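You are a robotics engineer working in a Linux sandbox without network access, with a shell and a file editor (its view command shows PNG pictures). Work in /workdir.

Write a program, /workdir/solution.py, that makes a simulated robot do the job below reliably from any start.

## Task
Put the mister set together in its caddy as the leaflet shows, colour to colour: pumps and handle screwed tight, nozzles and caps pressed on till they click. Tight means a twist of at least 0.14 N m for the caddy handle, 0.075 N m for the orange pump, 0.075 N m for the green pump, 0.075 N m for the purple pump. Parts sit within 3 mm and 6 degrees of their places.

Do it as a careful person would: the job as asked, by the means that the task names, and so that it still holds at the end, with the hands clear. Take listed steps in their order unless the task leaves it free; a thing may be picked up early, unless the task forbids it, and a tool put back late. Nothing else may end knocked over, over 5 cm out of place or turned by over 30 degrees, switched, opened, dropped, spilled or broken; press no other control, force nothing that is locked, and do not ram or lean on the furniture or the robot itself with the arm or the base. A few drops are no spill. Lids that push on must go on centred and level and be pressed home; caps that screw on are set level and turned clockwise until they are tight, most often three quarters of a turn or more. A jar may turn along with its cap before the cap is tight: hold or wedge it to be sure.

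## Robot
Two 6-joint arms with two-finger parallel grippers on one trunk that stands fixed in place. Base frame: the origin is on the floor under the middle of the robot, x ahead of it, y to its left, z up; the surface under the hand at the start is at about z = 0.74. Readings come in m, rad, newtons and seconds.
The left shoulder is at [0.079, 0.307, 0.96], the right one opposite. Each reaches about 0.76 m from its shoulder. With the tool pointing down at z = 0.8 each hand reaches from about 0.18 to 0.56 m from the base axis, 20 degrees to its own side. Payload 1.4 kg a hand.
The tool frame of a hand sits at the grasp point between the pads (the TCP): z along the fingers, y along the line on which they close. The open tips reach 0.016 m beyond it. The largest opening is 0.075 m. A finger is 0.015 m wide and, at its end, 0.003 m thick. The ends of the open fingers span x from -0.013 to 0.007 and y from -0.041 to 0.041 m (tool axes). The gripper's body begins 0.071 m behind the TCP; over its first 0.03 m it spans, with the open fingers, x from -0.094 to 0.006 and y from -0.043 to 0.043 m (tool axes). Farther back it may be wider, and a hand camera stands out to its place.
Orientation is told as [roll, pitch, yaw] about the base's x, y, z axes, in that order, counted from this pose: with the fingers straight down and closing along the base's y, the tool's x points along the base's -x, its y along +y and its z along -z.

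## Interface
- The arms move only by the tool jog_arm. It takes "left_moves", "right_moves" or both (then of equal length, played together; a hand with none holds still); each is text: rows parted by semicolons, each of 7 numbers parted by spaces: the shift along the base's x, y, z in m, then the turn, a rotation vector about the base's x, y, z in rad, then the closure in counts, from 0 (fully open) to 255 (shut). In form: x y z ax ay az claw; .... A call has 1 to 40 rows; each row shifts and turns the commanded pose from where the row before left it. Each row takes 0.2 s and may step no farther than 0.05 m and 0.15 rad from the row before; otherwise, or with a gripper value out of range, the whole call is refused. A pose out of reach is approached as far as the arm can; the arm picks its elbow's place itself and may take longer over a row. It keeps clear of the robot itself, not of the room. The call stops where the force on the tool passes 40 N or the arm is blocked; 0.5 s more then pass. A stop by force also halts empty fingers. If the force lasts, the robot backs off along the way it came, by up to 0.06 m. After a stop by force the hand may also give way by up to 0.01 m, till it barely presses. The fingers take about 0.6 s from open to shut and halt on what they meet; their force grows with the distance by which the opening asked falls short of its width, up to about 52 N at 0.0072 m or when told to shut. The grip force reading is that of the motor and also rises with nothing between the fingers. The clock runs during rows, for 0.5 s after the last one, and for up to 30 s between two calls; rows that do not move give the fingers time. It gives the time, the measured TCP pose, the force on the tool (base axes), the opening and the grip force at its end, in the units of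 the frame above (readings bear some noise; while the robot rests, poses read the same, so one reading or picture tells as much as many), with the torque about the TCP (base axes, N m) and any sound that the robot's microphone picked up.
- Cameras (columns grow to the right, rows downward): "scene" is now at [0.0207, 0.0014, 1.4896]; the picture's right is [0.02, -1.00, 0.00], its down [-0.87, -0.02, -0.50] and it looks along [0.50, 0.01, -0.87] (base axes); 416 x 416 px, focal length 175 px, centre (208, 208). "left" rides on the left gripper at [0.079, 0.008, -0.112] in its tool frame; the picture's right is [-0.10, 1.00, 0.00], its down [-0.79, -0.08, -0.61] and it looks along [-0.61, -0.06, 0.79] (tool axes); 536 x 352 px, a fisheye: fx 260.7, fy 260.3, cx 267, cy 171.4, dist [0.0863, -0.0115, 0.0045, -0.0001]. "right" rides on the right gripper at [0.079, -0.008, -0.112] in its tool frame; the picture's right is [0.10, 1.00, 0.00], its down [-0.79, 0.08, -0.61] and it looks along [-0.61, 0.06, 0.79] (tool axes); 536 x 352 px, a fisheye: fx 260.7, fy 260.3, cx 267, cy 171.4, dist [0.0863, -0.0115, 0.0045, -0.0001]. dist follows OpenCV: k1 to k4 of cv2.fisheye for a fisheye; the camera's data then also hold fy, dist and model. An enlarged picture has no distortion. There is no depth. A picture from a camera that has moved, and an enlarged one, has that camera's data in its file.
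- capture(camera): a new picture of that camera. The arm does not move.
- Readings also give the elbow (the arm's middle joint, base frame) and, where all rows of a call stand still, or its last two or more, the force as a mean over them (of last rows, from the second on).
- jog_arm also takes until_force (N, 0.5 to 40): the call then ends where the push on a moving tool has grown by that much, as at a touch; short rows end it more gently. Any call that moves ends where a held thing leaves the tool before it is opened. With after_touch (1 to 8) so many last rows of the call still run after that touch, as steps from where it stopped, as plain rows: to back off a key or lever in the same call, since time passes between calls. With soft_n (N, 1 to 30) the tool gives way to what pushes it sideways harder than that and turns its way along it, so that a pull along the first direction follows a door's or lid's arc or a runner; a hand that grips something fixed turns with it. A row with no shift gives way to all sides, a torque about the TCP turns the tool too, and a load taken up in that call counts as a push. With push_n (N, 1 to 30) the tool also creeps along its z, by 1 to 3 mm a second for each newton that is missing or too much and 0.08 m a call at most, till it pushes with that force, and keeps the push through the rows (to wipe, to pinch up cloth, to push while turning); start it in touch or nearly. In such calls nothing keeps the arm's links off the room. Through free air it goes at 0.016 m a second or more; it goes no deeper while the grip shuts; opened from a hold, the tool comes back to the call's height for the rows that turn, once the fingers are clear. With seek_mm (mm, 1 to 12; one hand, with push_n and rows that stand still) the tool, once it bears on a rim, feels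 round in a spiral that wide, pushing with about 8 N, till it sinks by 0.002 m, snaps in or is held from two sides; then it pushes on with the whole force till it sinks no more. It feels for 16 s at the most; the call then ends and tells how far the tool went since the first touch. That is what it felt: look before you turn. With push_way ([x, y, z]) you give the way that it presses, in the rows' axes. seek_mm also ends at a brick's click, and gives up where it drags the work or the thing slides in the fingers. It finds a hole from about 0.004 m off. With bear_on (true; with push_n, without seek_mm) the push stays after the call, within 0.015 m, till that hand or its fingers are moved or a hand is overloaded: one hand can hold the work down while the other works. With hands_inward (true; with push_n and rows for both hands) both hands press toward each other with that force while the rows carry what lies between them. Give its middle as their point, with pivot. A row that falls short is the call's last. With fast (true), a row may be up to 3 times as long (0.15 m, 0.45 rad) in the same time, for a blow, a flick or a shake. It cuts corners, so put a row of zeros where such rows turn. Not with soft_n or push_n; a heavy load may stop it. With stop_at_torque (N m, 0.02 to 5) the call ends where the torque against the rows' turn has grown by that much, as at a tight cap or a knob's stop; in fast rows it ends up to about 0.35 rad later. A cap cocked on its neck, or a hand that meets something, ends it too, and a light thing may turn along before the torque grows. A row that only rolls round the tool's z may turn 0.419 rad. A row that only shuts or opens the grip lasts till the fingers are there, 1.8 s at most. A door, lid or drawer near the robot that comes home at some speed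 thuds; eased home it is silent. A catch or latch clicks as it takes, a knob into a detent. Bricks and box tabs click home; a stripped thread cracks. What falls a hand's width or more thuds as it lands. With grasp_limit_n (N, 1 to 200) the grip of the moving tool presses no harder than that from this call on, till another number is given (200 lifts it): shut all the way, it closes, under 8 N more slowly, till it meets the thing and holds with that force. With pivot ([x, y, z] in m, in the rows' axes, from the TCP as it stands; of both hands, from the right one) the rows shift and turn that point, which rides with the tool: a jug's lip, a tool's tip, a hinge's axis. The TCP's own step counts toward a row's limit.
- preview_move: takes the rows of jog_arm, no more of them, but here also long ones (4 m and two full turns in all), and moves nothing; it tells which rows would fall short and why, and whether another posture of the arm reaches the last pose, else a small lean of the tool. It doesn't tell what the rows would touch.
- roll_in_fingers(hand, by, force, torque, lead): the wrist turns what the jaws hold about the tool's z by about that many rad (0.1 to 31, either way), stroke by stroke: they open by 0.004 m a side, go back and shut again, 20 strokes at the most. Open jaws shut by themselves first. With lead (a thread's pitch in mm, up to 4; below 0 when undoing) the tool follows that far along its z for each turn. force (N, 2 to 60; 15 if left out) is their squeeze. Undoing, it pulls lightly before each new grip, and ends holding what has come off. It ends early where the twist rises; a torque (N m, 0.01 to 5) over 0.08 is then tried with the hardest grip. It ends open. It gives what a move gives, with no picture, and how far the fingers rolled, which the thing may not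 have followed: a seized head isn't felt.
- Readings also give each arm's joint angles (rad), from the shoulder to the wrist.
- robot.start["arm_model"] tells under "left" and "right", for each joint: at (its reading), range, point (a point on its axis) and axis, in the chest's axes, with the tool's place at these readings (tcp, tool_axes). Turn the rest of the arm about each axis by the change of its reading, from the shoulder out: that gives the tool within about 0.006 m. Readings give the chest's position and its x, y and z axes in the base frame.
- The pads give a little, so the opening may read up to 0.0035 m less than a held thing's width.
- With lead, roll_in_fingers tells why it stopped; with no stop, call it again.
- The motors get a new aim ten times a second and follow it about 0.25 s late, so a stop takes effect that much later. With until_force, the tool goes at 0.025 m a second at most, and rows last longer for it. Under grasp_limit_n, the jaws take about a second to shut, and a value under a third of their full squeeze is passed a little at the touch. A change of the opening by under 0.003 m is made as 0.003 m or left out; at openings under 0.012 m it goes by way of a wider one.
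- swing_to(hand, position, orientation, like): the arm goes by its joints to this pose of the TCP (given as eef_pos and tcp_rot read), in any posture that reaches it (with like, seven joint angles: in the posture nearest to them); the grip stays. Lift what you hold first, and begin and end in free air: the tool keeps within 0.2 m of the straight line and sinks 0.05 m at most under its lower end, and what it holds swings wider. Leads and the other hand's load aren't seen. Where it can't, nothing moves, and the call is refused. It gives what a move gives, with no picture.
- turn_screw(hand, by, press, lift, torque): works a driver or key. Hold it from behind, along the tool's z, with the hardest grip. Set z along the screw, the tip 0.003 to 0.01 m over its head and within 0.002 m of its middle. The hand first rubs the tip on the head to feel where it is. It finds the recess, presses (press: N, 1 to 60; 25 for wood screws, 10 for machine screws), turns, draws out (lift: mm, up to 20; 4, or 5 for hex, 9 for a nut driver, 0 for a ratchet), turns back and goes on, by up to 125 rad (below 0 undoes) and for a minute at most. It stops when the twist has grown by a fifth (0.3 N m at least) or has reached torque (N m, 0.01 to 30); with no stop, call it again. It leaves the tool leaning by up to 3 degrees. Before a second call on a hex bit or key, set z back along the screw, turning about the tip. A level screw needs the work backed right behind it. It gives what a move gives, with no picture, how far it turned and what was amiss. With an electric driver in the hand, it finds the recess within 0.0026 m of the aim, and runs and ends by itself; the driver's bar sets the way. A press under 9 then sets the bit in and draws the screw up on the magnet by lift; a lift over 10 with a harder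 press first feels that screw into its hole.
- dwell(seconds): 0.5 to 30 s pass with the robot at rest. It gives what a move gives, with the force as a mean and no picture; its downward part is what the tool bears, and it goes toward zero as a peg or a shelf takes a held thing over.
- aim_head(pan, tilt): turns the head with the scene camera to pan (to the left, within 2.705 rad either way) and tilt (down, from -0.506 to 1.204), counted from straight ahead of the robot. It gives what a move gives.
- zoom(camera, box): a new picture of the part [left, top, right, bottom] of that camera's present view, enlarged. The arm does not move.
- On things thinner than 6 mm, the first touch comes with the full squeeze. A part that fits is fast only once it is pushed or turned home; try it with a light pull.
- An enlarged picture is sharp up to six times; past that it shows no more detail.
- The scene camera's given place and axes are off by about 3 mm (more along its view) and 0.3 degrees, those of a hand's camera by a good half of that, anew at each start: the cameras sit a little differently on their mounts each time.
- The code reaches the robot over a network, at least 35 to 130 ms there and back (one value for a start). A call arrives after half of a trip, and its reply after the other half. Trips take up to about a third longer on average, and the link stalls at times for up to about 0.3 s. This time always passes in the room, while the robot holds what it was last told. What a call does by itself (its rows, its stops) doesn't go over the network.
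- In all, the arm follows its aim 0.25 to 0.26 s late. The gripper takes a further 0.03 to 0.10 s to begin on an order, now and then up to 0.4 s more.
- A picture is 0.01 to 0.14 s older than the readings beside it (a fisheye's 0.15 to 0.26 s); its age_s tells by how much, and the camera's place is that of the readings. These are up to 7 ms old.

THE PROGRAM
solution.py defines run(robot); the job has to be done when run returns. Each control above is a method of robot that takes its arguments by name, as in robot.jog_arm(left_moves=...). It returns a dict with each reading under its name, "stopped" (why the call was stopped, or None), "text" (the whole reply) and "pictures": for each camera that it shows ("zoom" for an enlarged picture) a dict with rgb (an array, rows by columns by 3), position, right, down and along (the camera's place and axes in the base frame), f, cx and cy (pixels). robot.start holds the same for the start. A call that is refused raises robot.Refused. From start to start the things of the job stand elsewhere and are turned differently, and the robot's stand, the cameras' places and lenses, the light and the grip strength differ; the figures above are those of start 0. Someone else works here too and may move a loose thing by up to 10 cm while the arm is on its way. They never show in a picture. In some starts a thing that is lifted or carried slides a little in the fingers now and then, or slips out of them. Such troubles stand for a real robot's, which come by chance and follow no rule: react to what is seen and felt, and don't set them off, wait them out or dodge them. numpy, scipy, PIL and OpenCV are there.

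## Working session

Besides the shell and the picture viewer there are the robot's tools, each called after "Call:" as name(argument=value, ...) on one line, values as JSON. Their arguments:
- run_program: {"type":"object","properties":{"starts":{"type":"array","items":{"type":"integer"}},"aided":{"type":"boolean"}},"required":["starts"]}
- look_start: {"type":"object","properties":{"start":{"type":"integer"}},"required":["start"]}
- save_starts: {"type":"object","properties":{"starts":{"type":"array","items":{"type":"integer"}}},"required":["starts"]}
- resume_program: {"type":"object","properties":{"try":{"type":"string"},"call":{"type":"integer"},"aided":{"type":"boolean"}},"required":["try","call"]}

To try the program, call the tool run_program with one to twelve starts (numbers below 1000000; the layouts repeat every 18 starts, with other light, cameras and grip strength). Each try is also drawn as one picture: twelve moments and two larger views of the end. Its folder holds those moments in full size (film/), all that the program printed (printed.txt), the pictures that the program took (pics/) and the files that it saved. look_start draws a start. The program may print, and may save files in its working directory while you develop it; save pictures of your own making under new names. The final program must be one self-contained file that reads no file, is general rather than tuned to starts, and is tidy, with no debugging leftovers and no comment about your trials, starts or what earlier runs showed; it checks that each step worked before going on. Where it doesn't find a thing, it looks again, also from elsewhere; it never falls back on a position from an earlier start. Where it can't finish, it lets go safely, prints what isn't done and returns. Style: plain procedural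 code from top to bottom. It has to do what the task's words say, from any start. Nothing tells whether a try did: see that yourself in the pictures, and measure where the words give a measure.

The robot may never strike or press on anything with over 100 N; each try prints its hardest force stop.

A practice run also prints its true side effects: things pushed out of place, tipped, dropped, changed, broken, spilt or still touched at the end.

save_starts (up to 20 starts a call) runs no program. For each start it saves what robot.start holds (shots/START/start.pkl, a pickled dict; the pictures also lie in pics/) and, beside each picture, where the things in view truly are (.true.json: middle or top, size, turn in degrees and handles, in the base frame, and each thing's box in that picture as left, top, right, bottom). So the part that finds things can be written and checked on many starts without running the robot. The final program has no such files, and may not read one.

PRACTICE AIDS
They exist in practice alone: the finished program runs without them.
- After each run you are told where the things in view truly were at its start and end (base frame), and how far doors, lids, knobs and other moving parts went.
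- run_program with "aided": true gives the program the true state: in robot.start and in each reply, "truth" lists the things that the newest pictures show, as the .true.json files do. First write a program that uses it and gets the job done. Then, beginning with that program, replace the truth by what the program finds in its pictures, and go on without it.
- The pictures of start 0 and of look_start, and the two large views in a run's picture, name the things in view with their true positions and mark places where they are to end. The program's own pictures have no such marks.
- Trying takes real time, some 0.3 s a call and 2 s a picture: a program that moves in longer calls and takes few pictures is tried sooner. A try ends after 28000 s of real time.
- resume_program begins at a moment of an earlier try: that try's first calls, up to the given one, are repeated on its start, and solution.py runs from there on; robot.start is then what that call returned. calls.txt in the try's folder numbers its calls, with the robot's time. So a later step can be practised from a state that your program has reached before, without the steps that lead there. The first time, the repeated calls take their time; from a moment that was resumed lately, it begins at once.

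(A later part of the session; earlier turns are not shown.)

```bash
cd /workdir && cat src/p8_handling.py
```

```text
# ---------------------------------------------------------------- choosing grasps

# For each kind: the height at which the pads take it, its width there and the squeeze (N).
GRIPS = {'bottle': (47 * MM, 36 * MM, 30), 'funnel': (37 * MM, 36 * MM, 20), 'pump': (66 * MM, 27 * MM, 30),
         'nozzle': (11 * MM, 14.4 * MM, 30), 'cap': (19 * MM, 27 * MM, 30), 'handle': (131 * MM, 27.6 * MM, 50)}
# Other heights, widths and rolls of the hand for a part that is hard to get at, to be put down in a better place.
SPARE_GRIPS = {'pump': [(10 * MM, 3 * MM, 0), (24 * MM, 3 * MM, 0)], 'handle': [(65 * MM, 8 * MM, 0)], 'bottle': [(20 * MM, 36 * MM, 0)],
               **{kind: [(None, GRIPS[kind][1], roll) for roll in (-0.27, 0.27)] for kind in ('nozzle', 'cap')}}
# Ways to grasp: how much wider than the part the jaws open, how far out it sits in them, and what that way costs.
GRASPS = ((20 * MM, 10 * MM, 0), (10 * MM, 10 * MM, 2), (10 * MM, 13 * MM, 4))
PADS = np.array([-4, 0, 10]) * MM
STAND_OFF = 50 * MM
REGRASP_COST, AWKWARD, HOPELESS = 10, 30, 300


def hold_for(kind, lean, out=PADS[2], height=None, roll=0.0):
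    """A part's pose in the tool's frame, with its axis crossing the pads and the fingers leaning against it."""
    if height is None:
        upside_down = abs(lean) > 1.7 and kind in ('cap', 'nozzle')
        height = SHAPES[kind]['height'] - GRIPS[kind][0] if upside_down else GRIPS[kind][0]
    return shift([PADS[0], 0, out]) @ turn(UP * roll) @ inverse(tool_pose(UP * height, 0, lean))


def holds_for(kind, step, out=PADS[2], height=None, span=None, roll=0.0):
    """The holds, by their leans in steps of degrees, in which the hand meets a part with its pads alone."""
    balls = hand_balls((span or GRIPS[kind][1]) + 5 * MM + abs(roll) * 10 * MM)
    holds = {lean: hold_for(kind, np.radians(lean), out, height, roll) for lean in np.arange(-180, 180, step)}
    return {lean: hold for lean, hold in holds.items() if (distance_to(new_thing(kind, hold), balls[:, :3]) > balls[:, 3]).all()}


def squared(hold):
    """The same hold on a round part, with the part's y axis turned as near to the tool's as it goes."""
    return hold @ turn(UP * np.arctan2(-hold[1, 0], hold[1, 1]))


def spins_of(pose, count):
    """Equal poses of a round part, evenly turned about its axis. If it lies, the first has its y axis level."""
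    first = heading(pose[2, :2]) if is_lying(pose) else 0.0
    return np.array([pose @ turn(UP * (first + 2 * np.pi * k / count)) for k in range(count)])


def in_field(hand, points):
    """Which points in the tool's frame lie in the field of the hand's camera."""
    seen = apply(inverse(arms[hand]['mount']), points)
    return np.abs(np.arctan2(seen[..., 1], seen[..., 2])) < 0.6


def shows_in(hand, kind, hold, width):
    """Whether the hand's camera sees enough of a part in a hold to measure it."""
    points = apply(hold, np.vstack([ring(UP * z, SHAPES[kind]['radius'], 1)[0] for z in np.linspace(*SHAPES[kind]['coloured'], 3)]))
    return np.mean(in_field(hand, points) & ~behind_fingers(arms[hand]['mount'][:3, 3], points, width)) > 0.3


def strain_of(hand, tools, width, skip, rise=None, watched=(0, 0, 30 * MM)):
    """How awkward it is to come to each of these tool poses; infinite where it cannot be done.

    The tool comes along its fingers, or straight down from a rise. On the way its camera should see the watched point.
    """
    cost, balls = np.full(len(tools), np.inf), hand_balls(width)
    index = np.flatnonzero((tools[:, 2, 2] < -0.3) & (link_angles(arms[hand], tools)[1] > -0.1))
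    index = index[(tools[index, 2, :3] @ balls[:, :3].T - balls[:, 3]).min(1) + tools[index, 2, 3] > world['table'] + 0.5 * MM]
    if len(index):
        ways = np.array([tools[index]] * 3)
        ways[..., :3, 3] += np.array([0, 0.4, 1])[:, None, None] * (-STAND_OFF * tools[index, :3, 2] if rise is None else UP * rise)
        q, room = motor_angles(hand, ways)
        usable = room.min(0) > 0.03
        index, q, room, near = index[usable], q[:, usable], room.min(0)[usable], ways[1, usable]
    if len(index):
        gap = clearance(hand, q.reshape(-1, 6), balls, skip, -10 * MM, 12 * MM).reshape(3, -1).min(0)
        sight = np.linspace(watched, arms[hand]['mount'][:3, 3], 16)[1:]
        sight = sight @ near[:, :3, :3].transpose(0, 2, 1) + near[:, None, :3, 3]
        blind = np.any([distance_to(thing, sight).min(1) < 2 * MM for thing in others_than(*skip)], axis=0)
        blind = blind + 3 * (not in_field(hand, watched))
        cost[index] = np.where(gap > 0.5 * MM, 3 * blind + ((12 * MM - gap) / (4 * MM)) ** 2
                               + (np.maximum(0.2 - room, 0) / 0.08) ** 2 + (np.maximum(1.25 - q[..., 2].min(0), 0) / 0.2) ** 2
                               + (1 + tools[index, 2, 2]) / 0.17 + 8 * np.abs(tools[index, 2, 1]) + 0.3 * q[0, :, 5] ** 2, np.inf)
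    return cost


def around(name):
    """The names of a part and of what it is fitted on, which do not count as being in the hand's way."""
    return [name] + [other for other in stack_under(name) if PARTS[other][0] != 'bottle' or PARTS[name][0] == 'pump']


def grasps_of(name, thorough):
    """The ways to take a part, the easiest first."""
    thing = things[name]
    kind = thing['kind']
    spins = spins_of(thing['pose'], 72 if thorough else 30)
    grips = [(None, GRIPS[kind][1], 0)] + SPARE_GRIPS.get(kind, []) * (thorough and thing['state'] == 'loose')
    found = {}
    for (height, span, roll), (extra, out, price) in itertools.product(grips, GRASPS):
        holds = holds_for(kind, 2.5 if thorough else 10, out, height, span, roll)
        tools = spins @ inverse(np.array(list(holds.values())))[:, None]
        for hand in HANDS:
            costs = price + strain_of(hand, tools.reshape(-1, 4, 4), span + extra, around(name)).reshape(len(holds), -1)
            for lean, row, cost in zip(holds, tools, costs):
                key = (hand, height, roll, lean // 5)
                least = cost.min() + (6 * (not shows_in(hand, kind, holds[lean], span)) if np.isfinite(cost.min()) else 0)
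                if least < found.get(key, {'cost': np.inf})['cost']:
                    found[key] = dict(cost=least, hand=hand, hold=holds[lean], tool=row[np.argmin(cost)], span=span, opening=span + extra)
    return sorted(found.values(), key=lambda grasp: grasp['cost'])


def best_spin(hand, name, hold, count=30):
    """The easiest way to bring a part down on its seat in this hold: the cost, and the part's pose."""
    kind = things[name]['kind']
    if things[name].get('aside') or abs(apply(inverse(hold), PADS)[2] - GRIPS[kind][0]) > 20 * MM or abs(hold[1, 2]) > 0.12:
        return np.inf, None
    poses = spins_of(place_of(name), count)
    cost = 1.5 * strain_of(hand, poses @ inverse(hold), GRIPS[kind][1] + 8 * MM, around(name), FITS[kind]['rise'],
                           apply(hold, lip_of(name)))
    return cost.min(), poses[np.argmin(cost)]


def bare_spots(name):
    """Points on the table that are well apart, and far from everything but one part."""
    spots = table_grid(0.02)
    spots = spots[outside_field(spots) < -0.01]
    room = np.min([distance_to(other, spots + UP * 0.01) - 0.03 * (other['kind'] == 'caddy') for other in others_than(name)], axis=0)
    chosen = []
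    for spot in spots[np.argsort(-room)][:np.sum(room > 0.03)]:
        if len(chosen) < 30 and all(length(spot - other) > 0.055 for other in chosen):
            chosen.append(spot)
    return chosen


def free_among(name, poses):
    """Those of some poses of a part in which it is clear of everything else."""
    balls = load_balls(things[name]['kind'], np.eye(4))[:, :3]
    points = np.array([apply(pose, balls) for pose in poses]).reshape(-1, len(balls), 3)
    free = np.min([distance_to(other, points).min(1) for other in others_than(name)], axis=0) > 0.012
    return [pose for pose, clear in zip(poses, free) if clear]


def resting_places(name):
    """Poses in which a part can be put down on bare table, as groups of equal spins."""
    kind = things[name]['kind']
    poses = [at_rest(kind, spot, yaw, tilt) for spot in bare_spots(name) for tilt in SHAPES[kind]['tilts'][:1 + world['upset']]
             for yaw in (np.arange(0, 6.28, 0.42) if np.sin(tilt) > 0.5 else [0])]
    return [spins_of(pose, 2 if is_lying(pose) else 20) for pose in free_among(name, poses)]


def toppling_places(hand, name):
    """Poses in which a held part is as low over bare table as the hand can bring it, though it will not stay so."""
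    balls, poses = balls_now(hand), []
    for spot, yaw, lean in itertools.product(bare_spots(name), (-0.8, 0, 0.8), (-0.3, 0, 0.3, 0.6)):
        tool = tool_pose(spot, azimuth_from(hand, spot) + yaw, lean)
        lowest = (apply(tool, balls[:, :3])[:, 2] - balls[:, 3]).min()
        poses.append(shift(UP * (world['table'] + 2 * MM - lowest)) @ tool @ arms[hand]['hold'])
    return [pose[None] for pose in free_among(name, poses)]


def resting_strain(hand, name, places, hold):
    """For each resting place, the strain of its easiest spin in this hold, and that spin."""
    width = GRIPS[things[name]['kind']][1] + GRASPS[0][0]
    cost = strain_of(hand, np.concatenate(places) @ inverse(hold), width, [name], STAND_OFF)
    groups = np.split(cost, np.cumsum([len(place) for place in places])[:-1])
    return np.array([group.min() for group in groups]), [place[np.argmin(group)] for place, group in zip(places, groups)]


def stops_for(name):
    """The places where a part may be put down on its way, and the cost of getting it from each to its seat."""
    places = resting_places(name)
    if not places:
        return None
    holds = list(itertools.product(HANDS, holds_for(things[name]['kind'], 10).values()))
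    strain = np.array([resting_strain(hand, name, places, hold)[0] for hand, hold in holds])
    holding = direct = np.array([0.0 if things[name].get('aside') else best_spin(hand, name, hold)[0] for hand, hold in holds])
    for _ in range(3):
        resting = (strain + holding[:, None]).min(0) + REGRASP_COST
        holding = np.minimum(direct, (strain + resting).min(1))
    return places, np.minimum(resting, HOPELESS)


def way_on(hand, name, hold, stops):
    """The easiest way on for a part in a hold: the cost, the part's next pose, and whether that is on its seat."""
    way = (*best_spin(hand, name, hold, 60), True)
    if stops:
        strain, poses = resting_strain(hand, name, stops[0], hold)
        k = np.argmin(strain + stops[1])
        way = min(way, (strain[k] + stops[1][k], poses[k], False), key=lambda option: option[0])
    return way


def plan_pick(name):
    """The grasp with which a part gets to its seat most easily, if need be by way of resting places."""
    least, best, stops = HOPELESS, None, None
    for thorough in (False, True):
        grasps = grasps_of(name, thorough) if least > AWKWARD else []
        for detour in (False, True):
            for option in grasps:
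                if option['cost'] + detour * (REGRASP_COST + 5) < least:
                    stops = stops or detour and stops_for(name)
                    cost = option['cost'] + way_on(option['hand'], name, option['hold'], detour and stops)[0]
                    if cost < least:
                        least, best = cost, option
    if best is None:
        raise Cramped('neither hand can get the %s to its place' % name, place_of(name)[:3, 3] if grasps else middle_of(things[name]))
    say(' plan', name, best['hand'], 'lean %.0f' % np.degrees(np.arctan2(best['hold'][0, 2], -best['hold'][2, 2])), 'span %.0f roll %.2f' % (best['span'] * 1000, best['hold'][1, 2]),
        'open %.0f' % (best['opening'] * 1000), 'grasp %.1f total %.1f' % (best['cost'], least))
    return best


def plan_put(hand, name):
    """The pose to which to take a held part, and whether that is on its seat or at a resting place."""
    way = way_on(hand, name, arms[hand]['hold'], None)
    if way[0] > REGRASP_COST + 5:
        way = way_on(hand, name, arms[hand]['hold'], stops_for(name))
    if not np.isfinite(way[0]) and toppling_places(hand, name):
        way = way_on(hand, name, arms[hand]['hold'], (toppling_places(hand, name), 0.0))
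        world['upset'] = True
    if not np.isfinite(way[0]):
        raise Trouble('the %s cannot be set down as it is held' % name)
    say(' put: cost %.1f' % way[0], 'seat' if way[2] else way[1][:3, 3] * 1000, way[1][:3, 2])
    return way[1:]


# ---------------------------------------------------------------- picking and putting down

def look_at(hand, name, reach):
    return look(hand, middle_of(things[name]), things[name]['extent'] + reach)


def holder():
    return next((hand for hand in HANDS if arms[hand]['load']), None)


def still_held(hand):
    return not arms[hand]['lost'] and shut_on(hand, arms[hand]['span'])


def refit_load(hand, view):
    """Fit the held part's pose in the fingers to a picture, searching wider if it has slid or swung.

    Tells whether the picture bears that pose out.
    """
    arm = arms[hand]
    if not still_held(hand):
        raise Trouble('the %s has slipped out' % arm['load'])
    thing, tool = things[arm['load']], tool_now(hand)
    if not shows_in(hand, thing['kind'], arm['hold'], arm['width']):
        return True
    pieces, roll = [(thing['kind'], np.eye(4))], 0.015 + 0.7 * abs(arm['hold'][1, 2]) * (abs(arm['hold'][1, 2]) > 0.08)
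    frame = shift(apply(tool, PADS)) @ swing(level(heading(tool[:, 1])), tool[:3, 1]) @ turn(UP * (heading(tool[:, 1]) - np.pi / 2))
    pose, share, _ = fit(view, pieces, thing['pose'], frame, [0.7 * MM, 1 * MM, 1.5 * MM, roll, 0.025, roll], 3 * MM)
    for angle, slide in itertools.product((0, -0.2, 0.2, -0.45, 0.45, -0.8, 0.8, -1.2, 1.2), (0, -10 * MM)):
        if share < 0.7:
            start = frame @ shift(UP * slide) @ turn([0, angle, 0]) @ inverse(frame) @ thing['pose']
            wide, wide_share, _ = fit(view, pieces, start, frame, [1.5 * MM, 1 * MM, 6 * MM, roll, 0.15, roll], 8 * MM)
            if wide_share > max(share + 0.1, 0.6):
                pose, share = wide, wide_share
    if share > 0.45:
        arm['hold'] = squared(inverse(tool) @ pose)
        thing['pose'] = tool @ arm['hold']
    return share > 0.45


def check_load(hand, view):
    if not refit_load(hand, view):
        raise Trouble('the %s is not in the hand as it should be' % arms[hand]['load'])


def hover_at(name):
    """Bring a hand in front of a part and look at the part again. Gives the grasp, or nothing if it will no longer do."""
    if is_lying(things[name]['pose']) and not things[name].get('seen closely'):
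        look_closely(name)
    plan, thing = plan_pick(name), things[name]
    hand, before = plan['hand'], thing['pose']
    take_turn(hand)
    open_to(hand, FULL_OPENING if plan['opening'] > 45 * MM else plan['opening'] + 15 * MM)
    travel(hand, motor_angles(hand, plan['tool'] @ shift(-UP * STAND_OFF))[0])
    open_to(hand, plan['opening'])
    if thing['state'] == 'started':
        inspect(hand, name, [height_over_place(name)])
    else:
        refit_resting(look_at(hand, name, 25 * MM), name)
    tool = moved_to(before, thing['pose']) @ inverse(before) @ plan['tool']
    near = length(six_of(inverse(plan['tool']) @ tool) * [1, 1, 1, 0.05, 0.05, 0.05]) < 15 * MM
    if near and np.isfinite(strain_of(hand, tool[None], plan['opening'] - 3 * MM, around(name))[0]):
        return dict(plan, tool=tool)
    return None


def grasp(name):
    """Take hold of a part. Gives the hand that holds it."""
    plan = hover_at(name) or hover_at(name) or hover_at(name)
    if not plan:
        raise Trouble('the %s keeps moving' % name)
    hand, thing = plan['hand'], things[name]
    trim = np.zeros(3)
    for back, pace in ((25 * MM, 0.5), (0, 0.3), (0, 0.3)):
        goal = plan['tool'] @ shift(-UP * back)
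        glide(hand, shift(trim) @ goal, pace)
        miss = (tool_now(hand) - goal)[:3, 3]
        say('   reach miss', miss * 1000)
        if length(miss) > 4.5 * MM:
            trim = np.clip(trim - 0.8 * miss, -10 * MM, 10 * MM)
        elif not back:
            break
    squeeze(hand, GRIPS[thing['kind']][2], plan['span'])
    hold = inverse(tool_now(hand)) @ thing['pose']
    off_centre = apply(hold, apply(inverse(plan['hold']), PADS) * UP)[1]
    arms[hand].update(load=name, hold=squared(shift([0, -off_centre, 0]) @ hold), span=plan['span'], lost=False, snapped=False)
    thing['state'] = 'held'
    if not still_held(hand):
        raise Trouble('the fingers have missed the %s' % name)
    return hand


def pick(name):
    hand = grasp(name)
    lift(hand, 40 * MM)
    check_load(hand, look_at(hand, name, 5 * MM))
    return hand


def lift(hand, height):
    """Raise the tool, or as much of that as the arm can; first draw it out from under what is over its load."""
    tool = tool_now(hand)
    balls, skip = balls_now(hand), around(arms[hand]['load']) if arms[hand]['load'] else ()
    ways = [[unit(UP - back * tool[:3, 2]) * height * share] for share in (1, 0.6) for back in (0, 0.6, 3)]
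    ways += [[UP * 8 * MM, level(yaw) * out, UP * height] for out in (0.025, 0.05) for yaw in np.arange(0, 6.28, 0.524)]
    best = (-np.inf, None)
    for steps in ways:
        corners = [tool] + [shift(offset) @ tool for offset in np.cumsum(steps, 0)]
        path, room = (np.concatenate(column) for column in zip(*(line(hand, a, b) for a, b in zip(corners, corners[1:]))))
        gap = min(clearance(hand, path, balls, skip, -10 * MM)[1:].min(), 3 * MM) + min(room.min(), 0) - (len(steps) - 1) * MM
        best = max(best, (gap, path), key=lambda way: way[0])
    follow(hand, best[1], 0.4)
    rest(hand)


def let_go(hand, state):
    """Ease off whatever the hand presses with, and open it."""
    arm = arms[hand]
    follow(hand, [arm['q']], learn=False)
    things[arm['load']]['state'], arm['load'] = state, None
    open_to(hand, arm['width'] + 10 * MM)


def back_off(hand):
    """Draw the open fingers back from a part, by the way that is clearest."""
    tool = tool_now(hand)
    paths = [line(hand, tool, shift(unit(up * UP - tool[:3, 2]) * 45 * MM) @ tool) for up in (1, 0, 10)]
    balls = balls_now(hand)
    gaps = [min(clearance(hand, path, balls, (), -10 * MM).min(), 2 * MM) + min(room.min(), 0) for path, room in paths]
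    follow(hand, paths[np.argmax(gaps)][0], 0.5)
    rest(hand)


def put_down(hand, name, pose):
    """Set a held part down on the table; from a little higher if it does not show how it sits in the fingers."""
    arm = arms[hand]
    travel(hand, motor_angles(hand, shift(UP * STAND_OFF) @ pose @ inverse(arm['hold']))[0], pace=0.7)
    rest(hand)
    unseen = not refit_load(hand, look_at(hand, name, 5 * MM))
    tool = shift(UP * 12 * MM * unseen) @ moved_to(things[name]['pose'], pose) @ inverse(arm['hold'])
    lead = lead_down(hand, tool)
    plunge(hand, shift(UP * 10 * MM) @ tool, STAND_OFF - 10 * MM, lead)
    miss = tool_now(hand)[2, 3] - tool[2, 3] - 10 * MM
    plunge(hand, shift(-UP * (miss + 2 * MM)) @ tool, 21 * MM, lead)
    things[name].update({'out of sight': False, 'seen closely': True, 'aside': False})
    let_go(hand, 'loose')
    things[name]['pose'] = shift((things[name]['pose'] - pose)[:3, 3] * [1, 1, 0]) @ pose
    back_off(hand)
    refit_resting(look_at(hand, name, 25 * MM), name)


def move_aside(name):
    """Put a part down where it is easy to get at and in nothing's way."""
    things[name].update(aside=True, moved=True)
    hand = holder() or pick(name)
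    put_down(hand, name, plan_put(hand, name)[0])
```

```bash
cd /workdir && cat src/p7_survey.py
```

```text
# ---------------------------------------------------------------- finding things in a picture

AREA = np.array([[0.17, -0.52], [0.88, 0.52]])  # ahead and to the left, as the head faces at the start
TILE = 76
# For each colour, against the table's white: the range of hue, the least chroma and the most brightness.
TINTS = {'orange': (0.35, 0.95, 0.25, 1), 'green': (2.15, 2.95, 0.16, 1), 'purple': (-1.4, -0.65, 0.16, 1),
         'wood': (0.95, 1.5, 0.2, 1), 'brown': (0.1, 0.95, 0.1, -0.5), 'steel': (-4, 4, 0, -0.3)}
# The parts in the order in which they are put in, with their kinds and colours.
PARTS = {'funnel': ('funnel', 'steel'),
         **{'%s %s' % (colour, kind): (kind, colour) for kind in ('bottle', 'pump', 'nozzle', 'cap') for colour in COLOURS},
         'handle': ('handle', 'brown')}
STEPS = ('funnel', 'bottle', 'pump', 'nozzle', 'cap', 'handle')


def overview():
    """One sharp picture of the work area, pieced together from enlarged pictures of the scene camera."""
    lens, pose = world['lens']['scene'], camera_now('scene')
    whole = {'to camera': inverse(pose), 'f': lens['f'], 'centre': np.array([lens['cx'], lens['cy']])}
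    corners = list(itertools.product(*AREA.T, (world['table'], world['table'] + 0.06)))
    corners = project(whole, apply(world['facing'], corners))
    size = np.array(lens['rgb'].shape[1::-1])
    counts = np.minimum(np.ceil(np.ptp(corners, axis=0) / TILE), size // TILE).astype(int)
    first = np.clip((corners.min(0) + corners.max(0) - counts * TILE) / 2, 0, size - counts * TILE).astype(int)
    tiles = [[world['robot'].zoom(camera='scene', box=[int(v) for v in (left, top, left + TILE, top + TILE)])['pictures']['zoom']
              for left in first[0] + TILE * np.arange(counts[0])] for top in first[1] + TILE * np.arange(counts[1])]
    corner = tiles[0][0]
    return with_shades({'camera': 'scene', 'rgb': np.vstack([np.hstack([tile['rgb'] for tile in row]) for row in tiles]),
                        'f': corner['f'], 'centre': np.array([corner['cx'], corner['cy']]) - 0.5,
                        'eye': pose[:3, 3], 'to camera': inverse(pose)})


def tint(view, colour):
    """Which pixels have a colour. The brightest quarter of the picture is taken for the white of the table."""
    if 'tints' not in view:
        some = view['smooth'][::4, ::4].reshape(-1, 3)
        white = np.median(some[some.sum(1) >= np.percentile(some.sum(1), 75)], axis=0)
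        shades = np.log((view['smooth'] + 4) / (white + 4))
        warm, yellow = shades[..., 0] - shades[..., 1], shades[..., 1] - shades[..., 2]
        hue, chroma, bright = np.arctan2(yellow, warm), np.hypot(warm, yellow), shades.mean(2)
        view['tints'] = {name: ((hue > low) & (hue < high) & (chroma > least) & (bright < most)).astype(np.float32)
                         for name, (low, high, least, most) in TINTS.items()}
        view['tints']['steel'] *= chroma < 0.25
        view['tints']['orange'] += view['tints']['wood'] * (view['smooth'][..., 0] > 245)  # glare turns orange yellow
    return view['tints'][colour]


def in_area(points):
    local = apply(inverse(world['facing']), points)[..., :2]
    return ((local > AREA[0]) & (local < AREA[1])).all(-1)


def table_grid(spacing):
    ahead, left = np.meshgrid(*(np.arange(low, high, spacing) for low, high in AREA.T))
    return apply(world['facing'], np.c_[ahead.ravel(), left.ravel(), np.full(ahead.size, world['table'])])


def colour_marks(kind):
    """Points on a block with the colour that they have (weight 1) or lack (weight -1)."""
    if kind == 'caddy':
        marks = [(colour, ring([*place, RING_TOP], 22 * MM, 0.012)[0], 1) for colour, place in SOCKETS.items()]
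        return marks + [('wood', np.vstack([ring([*FUNNEL_HOLE, CADDY_TOP], r, 1)[0] for r in (0.014, 0.028)]), 1)]
    if kind == 'rack':
        along = np.linspace(-0.105, 0.105, 8)
        return [('wood', np.array([(x, y, z) for y in along for x, z in ((-0.034, 0.008), (-0.016, 0.07), (0.016, 0.07))]), 1),
                ('wood', np.array([(x, y, z) for y in along for x, z in ((-0.052, 0), (0.036, 0.07))]), -1)]
    pictures = [(0, y, z) for y in (-0.112, -0.136, -0.16) for z in (0.022, 0.05, 0.078)] + [(0, y, 0.032) for y in (-0.02, 0, 0.02)]
    paper = [(0, y, z) for y in (-0.19, -0.08, -0.05, 0.06) for z in (0.02, 0.05, 0.08)]
    return [('wood', np.array(pictures), 1), ('wood', np.array(paper), -1)]


def find_block(view, kind, spots, yaws):
    """The pose near one of the spots and yaws at which a block best shows in a picture, and how well it shows."""
    others = [thing for thing in others_than(kind) if thing['state'] == 'loose']
    for thing in others:
        spots = spots[distance_to(thing, spots + UP * 0.005) > 0.03]
    lean = turn([0, LEAFLET_LEAN if kind == 'leaflet' else 0, 0])
    scores = np.zeros((len(yaws), len(spots)))
    for colour, points, weight in colour_marks(kind):
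        blurred = cv2.GaussianBlur(tint(view, colour), (0, 0), 2.5)
        for k, yaw in enumerate(yaws):
            scores[k] += weight * sample(blurred, project(view, spots[:, None] + apply(turn(UP * yaw) @ lean, points))).mean(1)
    best = (0.0, None)
    for _ in range(8):
        k, j = np.unravel_index(np.argmax(scores), scores.shape)
        scores[np.ix_(np.cos(yaws - yaws[k]) > 0.99, length(spots - spots[j]) < 0.02)] = -1
        frame = shift(spots[j]) @ turn(UP * yaws[k])
        solids = others_than(kind) if kind != 'caddy' else others + carried_by_caddy(frame)
        pose, share, _ = fit(view, [(kind, np.eye(4))], frame @ lean, frame, [0.01, 0.01, 0, 0, 0, 0.1], 0.01, solids)
        if share > best[0]:
            best = (share, pose)
    return best


def carried_by_caddy(pose):
    """The parts that have been set, as they would stand with the caddy at a pose."""
    return [dict(thing, pose=pose @ inverse(things['caddy']['pose']) @ thing['pose'])
            for thing in things.values() if thing['state'] != 'loose']


def at_rest(kind, point, yaw, tilt):
    """The pose of a part that rests on a level top, with the middle of its coloured stretch over a point of that top."""
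    z, r = SHAPES[kind]['profile'].T
    pose = turn(UP * yaw) @ turn([0, tilt, 0])
    over = apply(pose, UP * SHAPES[kind]['coloured'].mean()) * [1, 1, 0]
    return shift(point - over + UP * (r * np.sin(tilt) - z * np.cos(tilt)).max()) @ pose


def fit_resting(view, name, pose, reach, doubt):
    """Fit a resting part to a picture, within reach of a pose that is off by about doubt.

    Gives how well its lines and its colour show, and its pose.
    """
    kind, colour = PARTS[name]
    frame = shift(coloured_axis(kind, pose)[0]) @ turn(UP * heading(pose[:, 2]))
    spread = [doubt, doubt] + ([1.3 * MM, 0, 0.03, 30 * doubt] if is_lying(pose) else [1 * MM, 0.003, 0.003, 0])
    pose, share, _ = fit(view, [(kind, np.eye(4))], pose, frame, spread, reach, others_than(name))
    axis, radius = coloured_axis(kind, pose, 7), SHAPES[kind]['radius']
    coloured = 0.0
    for part in (0.6, 0.9):
        inner = (axis[1:-1, None] + ring(0, part * radius, 1)[0] @ pose[:3, :3].T).reshape(-1, 3)
        inner = inner[in_picture(view, project(view, inner)) & ~hidden(view, inner, others_than(name), MM)]
        if len(inner) >= 10:
            tinted = sample(tint(view, colour), project(view, inner)[None]).mean()
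            coloured = max(coloured, min(1.0, tinted / 0.6) * min(1.0, 0.7 + len(inner) / 150))
    across = unit(np.cross(pose[:3, 2], view['eye'] - frame[:3, 3])) * (radius + 4 * MM)
    spills = sample(tint(view, colour), project(view, axis + np.array([across, -across])[:, None])).mean() * (kind != 'funnel')
    return share * coloured * (1 - 0.5 * spills), pose


def footholds(view, points):
    """Where parts rest that would be at these points on the table: there, on the rack's plate, or on the caddy."""
    feet = np.c_[points[:, :2], np.full(len(points), world['table'])]
    slopes = (view['eye'] - points) / (view['eye'] - points)[:, 2:]
    for kind, height in (('rack', RACK_PLATE), ('caddy', CADDY_TOP))[:1 + world['upset']]:
        if kind in things:
            on_it = distance_to(things[kind], feet + slopes * height - UP * height / 2) < 0
            feet[on_it] += slopes[on_it] * height
    return feet


def blobs(view, name, height):
    """The footholds of the clearest unexplained patches of a part's colour and size, taken to be at a height over them."""
    kind, colour = PARTS[name]
    middle = on_level(view, np.array(view['rgb'].shape[1::-1]) / 2, world['table'] + height)
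    size = SHAPES[kind]['radius'] * view['f'] / apply(view['to camera'], middle)[2]
    mask = cv2.resize(tint(view, colour), None, fx=0.5, fy=0.5, interpolation=cv2.INTER_AREA)
    strength = cv2.GaussianBlur(mask, (0, 0), 0.3 * size) - cv2.GaussianBlur(mask, (0, 0), 0.8 * size)
    window = np.ones((int(size / 2) * 2 + 1,) * 2, np.uint8)
    rows, columns = np.nonzero((strength >= cv2.dilate(strength, window)) & (strength > 0.12))
    feet = footholds(view, on_level(view, 2 * np.c_[columns, rows][np.argsort(-strength[rows, columns])] + 0.5, world['table'] + height))
    feet = feet[in_area(feet)]
    return feet[~hidden(view, feet + UP * height, others_than(name), 0.0)][:5 + 3 * world['upset']]


def guesses(view, name):
    """Poses from which to fit a part: as it usually rests and, once something has gone wrong, as it may have fallen."""
    kind = PARTS[name][0]
    poses = []
    if kind == 'funnel' and 'rack' in things:
        poses = [things['rack']['pose'] @ shift([0, y, FUNNEL_IN_RACK]) for y in RACK_HOLES]
    for tilt in SHAPES[kind]['tilts'][:None if world['upset'] else 1 - bool(poses)]:
        for foot in blobs(view, name, coloured_axis(kind, at_rest(kind, np.zeros(3), 0, tilt))[0, 2]):
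            poses += [at_rest(kind, foot, yaw, tilt) for yaw in (np.arange(0, 6.28, 0.35) if np.sin(tilt) > 0.5 else [0])]
    return poses


def find_part(view, name, poses):
    """Of some rough poses, the one from which a part best fits a picture without standing in something else."""
    kind = PARTS[name][0]
    reach, best = 0.8 * SHAPES[kind]['radius'], (0.0, None)
    for _ in range(2):
        for pose in poses:
            score, pose = fit_resting(view, name, pose, reach, reach)
            if score > best[0] and all(distance_to(other, coloured_axis(kind, pose, 3)).min() > 2 * MM for other in others_than(name)):
                best = (score, pose)
        if best[0] < 0.35 or not is_lying(best[1]):
            break
        poses = [about(coloured_axis(kind, best[1])[0], turn(UP * yaw)) @ best[1] @ shift(UP * along * reach)
                 for yaw in (-0.1, 0, 0.1) for along in (-0.7, 0, 0.7)]
    return best


def refit_resting(view, name):
    """Fit a part on the map to a picture, or find it nearby; forget it if it does not show."""
    thing = things[name]
    score, pose = fit_resting(view, name, thing['pose'], 6 * MM, 2.5 * MM)
    if score < 0.7 or length(coloured_axis(thing['kind'], pose - thing['pose'])[0]) > 5 * MM:
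        score, pose = max((score - 0.05, pose), find_part(view, name, [pose] + guesses(view, name)), key=lambda found: found[0])
    if score < 0.45:
        del things[name]
        raise Trouble('the %s is not where it was' % name)
    thing['pose'] = pose


def find_parts(view, names):
    """Add those of the named parts that a picture shows, the clearest first."""
    tried = {}
    for needed in (0.82, 0.7, 0.6) if view['camera'] != 'scene' else (0.82, 0.72):
        for name in sorted(names, key=lambda name: -SHAPES[PARTS[name][0]]['radius']):
            if name not in things:
                if name not in tried or tried[name][0] != len(things):
                    tried[name] = (len(things), *find_part(view, name, guesses(view, name)))
                _, score, pose = tried[name]
                if score > needed:
                    things[name] = new_thing(PARTS[name][0], pose, PARTS[name][1])
                    say('  found', name, '%.2f' % score, pose[:3, 3] * 1000, pose[:3, 2])


def find_clutter(view):
    """Take patches of colour that nothing known explains for low boxes."""
    mask = cv2.morphologyEx(sum(tint(view, colour) for colour in COLOURS), cv2.MORPH_OPEN, np.ones((5, 5), np.uint8))
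    count, labels, stats, _ = cv2.connectedComponentsWithStats((mask[::3, ::3] > 0).astype(np.uint8))
    for label in range(1, count):
        if 30 < stats[label, cv2.CC_STAT_AREA] < 1000:
            points = on_level(view, 3 * np.argwhere(labels == label)[:, ::-1], world['table'] + 0.012)
            points = points[~hidden(view, points, things.values(), 3 * MM)]
            if len(points) > 30:
                middle, size, angle = cv2.minAreaRect(points[:, :2].astype(np.float32))
                boxes = np.array([[(0, 0, 0.01), (size[0] / 2, size[1] / 2, 0.01)]])
                things['clutter %d' % label] = new_thing('clutter', standing_at([*middle, np.radians(angle)], world['table']), None, boxes)


def find_blocks(view):
    """Find the caddy, the rack and the leaflet, unless they still are where they were."""
    facing = heading(world['facing'][:, 0])
    spots = table_grid(0.008)
    spots = spots[in_picture(view, project(view, spots))]
    wooden = sample(cv2.GaussianBlur(tint(view, 'wood'), (0, 0), 12), project(view, spots + UP * 0.02)[None])[0] > 0.15
    for kind, where, yaws, needed in (('caddy', spots[wooden], np.arange(0, 6.28, 0.14), 0.65),
                                      ('rack', spots[wooden], facing + np.arange(-1.57, 1.57, 0.07), 0.5),
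                                      ('leaflet', spots, facing + np.arange(-0.7, 0.7, 0.07), 0.45)):
        share = 0.0
        if kind in things:
            pose = things[kind]['pose']
            pose, share, _ = fit(view, [(kind, np.eye(4))], pose, shift(pose[:3, 3]), [0.01, 0.01, 0, 0, 0, 0.1], 0.01, others_than(kind))
        if share < needed + 0.1 and len(where):
            share, pose = max((share, pose if share else None), find_block(view, kind, where, yaws), key=lambda found: found[0])
        say('  block', kind, '%.2f' % share)
        if share > needed and kind == 'caddy' and kind in things:
            set_caddy(pose)
        elif share > needed:
            things[kind] = new_thing(kind, pose)
    if 'caddy' not in things:
        raise Trouble('the caddy is not to be seen')


def drop_the_gone(view):
    """Forget loose parts that a picture should show but does not, and follow those that have shifted."""
    for name in [name for name in PARTS if name in things and things[name]['state'] == 'loose']:
        thing = things[name]
        axis = coloured_axis(thing['kind'], thing['pose'], 5)
        if in_picture(view, project(view, axis)).all() and not hidden(view, axis, others_than(name), 3 * MM).any():
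            score, pose = fit_resting(view, name, thing['pose'], 8 * MM, 8 * MM)
            if score < 0.55 and not thing.get('out of sight'):
                del things[name]
            elif score > 0.8 and length(pose[:3, 3] - thing['pose'][:3, 3]) > 8 * MM:
                thing['pose'] = pose


# ---------------------------------------------------------------- surveying the table

def missing():
    return [name for name in PARTS if name not in things]


def field():
    """The outline of the stretch on which the things of the job stand, and which therefore is table."""
    feet = [middle_of(thing)[None, :2] for name, thing in things.items() if name in PARTS and thing['state'] != 'held']
    feet += [apply(things[kind]['pose'], CORNERS * BLOCKS[kind][0, 1])[:, :2] for kind in ('caddy', 'rack') if kind in things]
    world['feet'] = cv2.convexHull(np.vstack([world.get('feet', feet[0]), *feet]).astype(np.float32))[:, 0]
    return world['feet']


def outside_field(points):
    outline_points = field()
    return np.array([-cv2.pointPolygonTest(outline_points, (float(x), float(y)), True) for x, y, _ in points])


def look_onto(points, weights, radius):
    """A picture from the hand's camera that can best see some points."""
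    middle = np.average(points, 0, weights)
    best = (0.0, None, None)
    for hand in HANDS:
        for q, eye in zip(*viewpoints(hand, middle, (0.22, 0.3, 0.38), 0.03)):
            clear = ~hidden({'camera': 'scene', 'eye': eye}, points, [t for t in things.values() if t['boxes'] is not None
                                                                      or distance_to(t, middle) > 0.005], 2 * MM)
            score = (weights @ clear) * (1 + unit(eye - middle)[2]) / np.sqrt(length(eye - middle)) / (1 + 0.05 * q[5] ** 2)
            if score > best[0]:
                best = (score, hand, q)
    return look_from(best[1], best[2], middle, radius) if best[0] else None


def behind_arms(view, points):
    """Which points the robot's arms hide from the scene camera."""
    joints = [np.vstack([arm['point'][0], chain(arm, arm['q'])[1]]) for arm in arms.values()]
    links = np.vstack([np.linspace(own[:-1], own[1:], 8).reshape(-1, 3) for own in joints])
    return (length(np.cross(links - view['eye'], unit(points - view['eye'])[:, None])) < 0.06).any(1)


def unexplained(view, colour):
    """Points on the table at which a picture shows a colour that no known thing accounts for."""
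    pixels = 4 * np.argwhere(cv2.erode(tint(view, colour), np.ones((3, 3), np.uint8))[::4, ::4] > 0)[:, ::-1]
    points = on_level(view, pixels, world['table'] + 0.012)
    points = points[in_area(points)]
    return points[~hidden(view, points, [t for t in things.values() if t['colour'] == colour or t['kind'] in ('caddy', 'leaflet')], 4 * MM)]


def hiding_places(view, name):
    """Points at which a part that a picture does not show may be, and how likely each is."""
    kind, colour = PARTS[name]
    points = table_grid(0.012)
    points[:, 2] = coloured_axis(kind, at_rest(kind, points[0], 0, SHAPES[kind]['tilts'][0]))[0, 2]
    points = points[hidden(view, points, others_than('leaflet'), -1 * MM) | behind_arms(view, points)
                    | ~in_picture(view, project(view, points))]
    points = points[np.min([distance_to(thing, points) for thing in things.values()], axis=0) > 3 * MM]
    weights = np.exp(-np.maximum(outside_field(points), 0) / 0.08)
    traces = unexplained(view, colour)
    traces = traces[outside_field(traces) < 0.03]
    traces = traces[::len(traces) // 200 + 1]
    return np.vstack([points, traces]), np.r_[weights, np.full(len(traces), min(5.0, 60 / (len(traces) + 1)))]


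def hunt(name, points, weights, count):
    """Look for a part with the hands' cameras, at the likeliest points first."""
    for _ in range(count):
        if name in things or not len(points):
            return
        near = length(points[:, None] - points[weights > 0.2 * weights.max()]) < 0.07
        near = near[:, np.argmax(weights @ near)]
        view = look_onto(points[near], weights[near], 0.13)
        if view:
            sought = missing()
            find_parts(view, sought)
            for found in set(sought) & set(things):
                things[found].update({'out of sight': True, 'seen closely': True})
            weights = weights * np.where(in_picture(view, project(view, points), 20) & ~hidden(view, points, things.values(), MM), 0.02, 1)
        weights[near] *= 0.4


def look_closely(name):
    """Tell from close by which way a lying part points."""
    thing = things[name]
    middle = coloured_axis(thing['kind'], thing['pose'])[0]
    points = np.vstack([middle, ring(middle, 0.02, 1)[0]])
    view = look_onto(points, np.r_[6.0, np.ones(len(points) - 1)], 0.09)
    del things[name]
    if view:
        find_parts(view, [name] + missing())
    if name not in things:
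        raise Trouble('the %s is not where it seemed to be' % name)
    things[name].update({'out of sight': thing.get('out of sight'), 'seen closely': True})


def survey(names, count):
    """Bring the map of the table up to date, and look from elsewhere for those of the named parts that do not show."""
    for hand in HANDS:
        park(hand)
    view = overview()
    for name in [name for name in things if name.startswith('clutter')]:
        del things[name]
    find_blocks(view)
    drop_the_gone(view)
    find_parts(view, missing())
    for name, places in [(name, hiding_places(view, name)) for name in names if name not in things]:
        hunt(name, *places, count)
    find_clutter(view)


def scene_caddy(near):
    """The caddy's pose as the scene camera sees it near a pose."""
    pose, share, _ = fit(look('scene', near[:3, 3], 0.15), [('caddy', np.eye(4))], near, near, [0.02, 0.02, 0, 0, 0, 0.1], 0.02,
                         others_than('caddy'))
    if share < 0.6:
        raise Trouble('the caddy has moved')
    return pose


def get_ready():
    """Map the table, calibrate both arms on the caddy, and bring the scene camera into line with them."""
    world.update({'sightings': [], 'scene fix': np.eye(4), 'table': 0.74})
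    world.pop('feet', None)
    things.clear()
    for arm in arms.values():
        arm['errors'] = USUAL_ERRORS.copy()
    survey([], 0)
    seen = scene_caddy(things['caddy']['pose'])
    for hand in HANDS:
        sight_caddy(hand, 8)
    park(HANDS[-1])
    if length(six_of(inverse(seen) @ scene_caddy(seen)) * [1, 1, 1, 0, 0, 0.1]) > 1.5 * MM:
        raise Trouble('the caddy has moved')
    world['scene fix'] = things['caddy']['pose'] @ inverse(seen)
    for thing in others_than('caddy'):
        thing['pose'] = world['scene fix'] @ thing['pose']
    survey(PARTS, 3)
```

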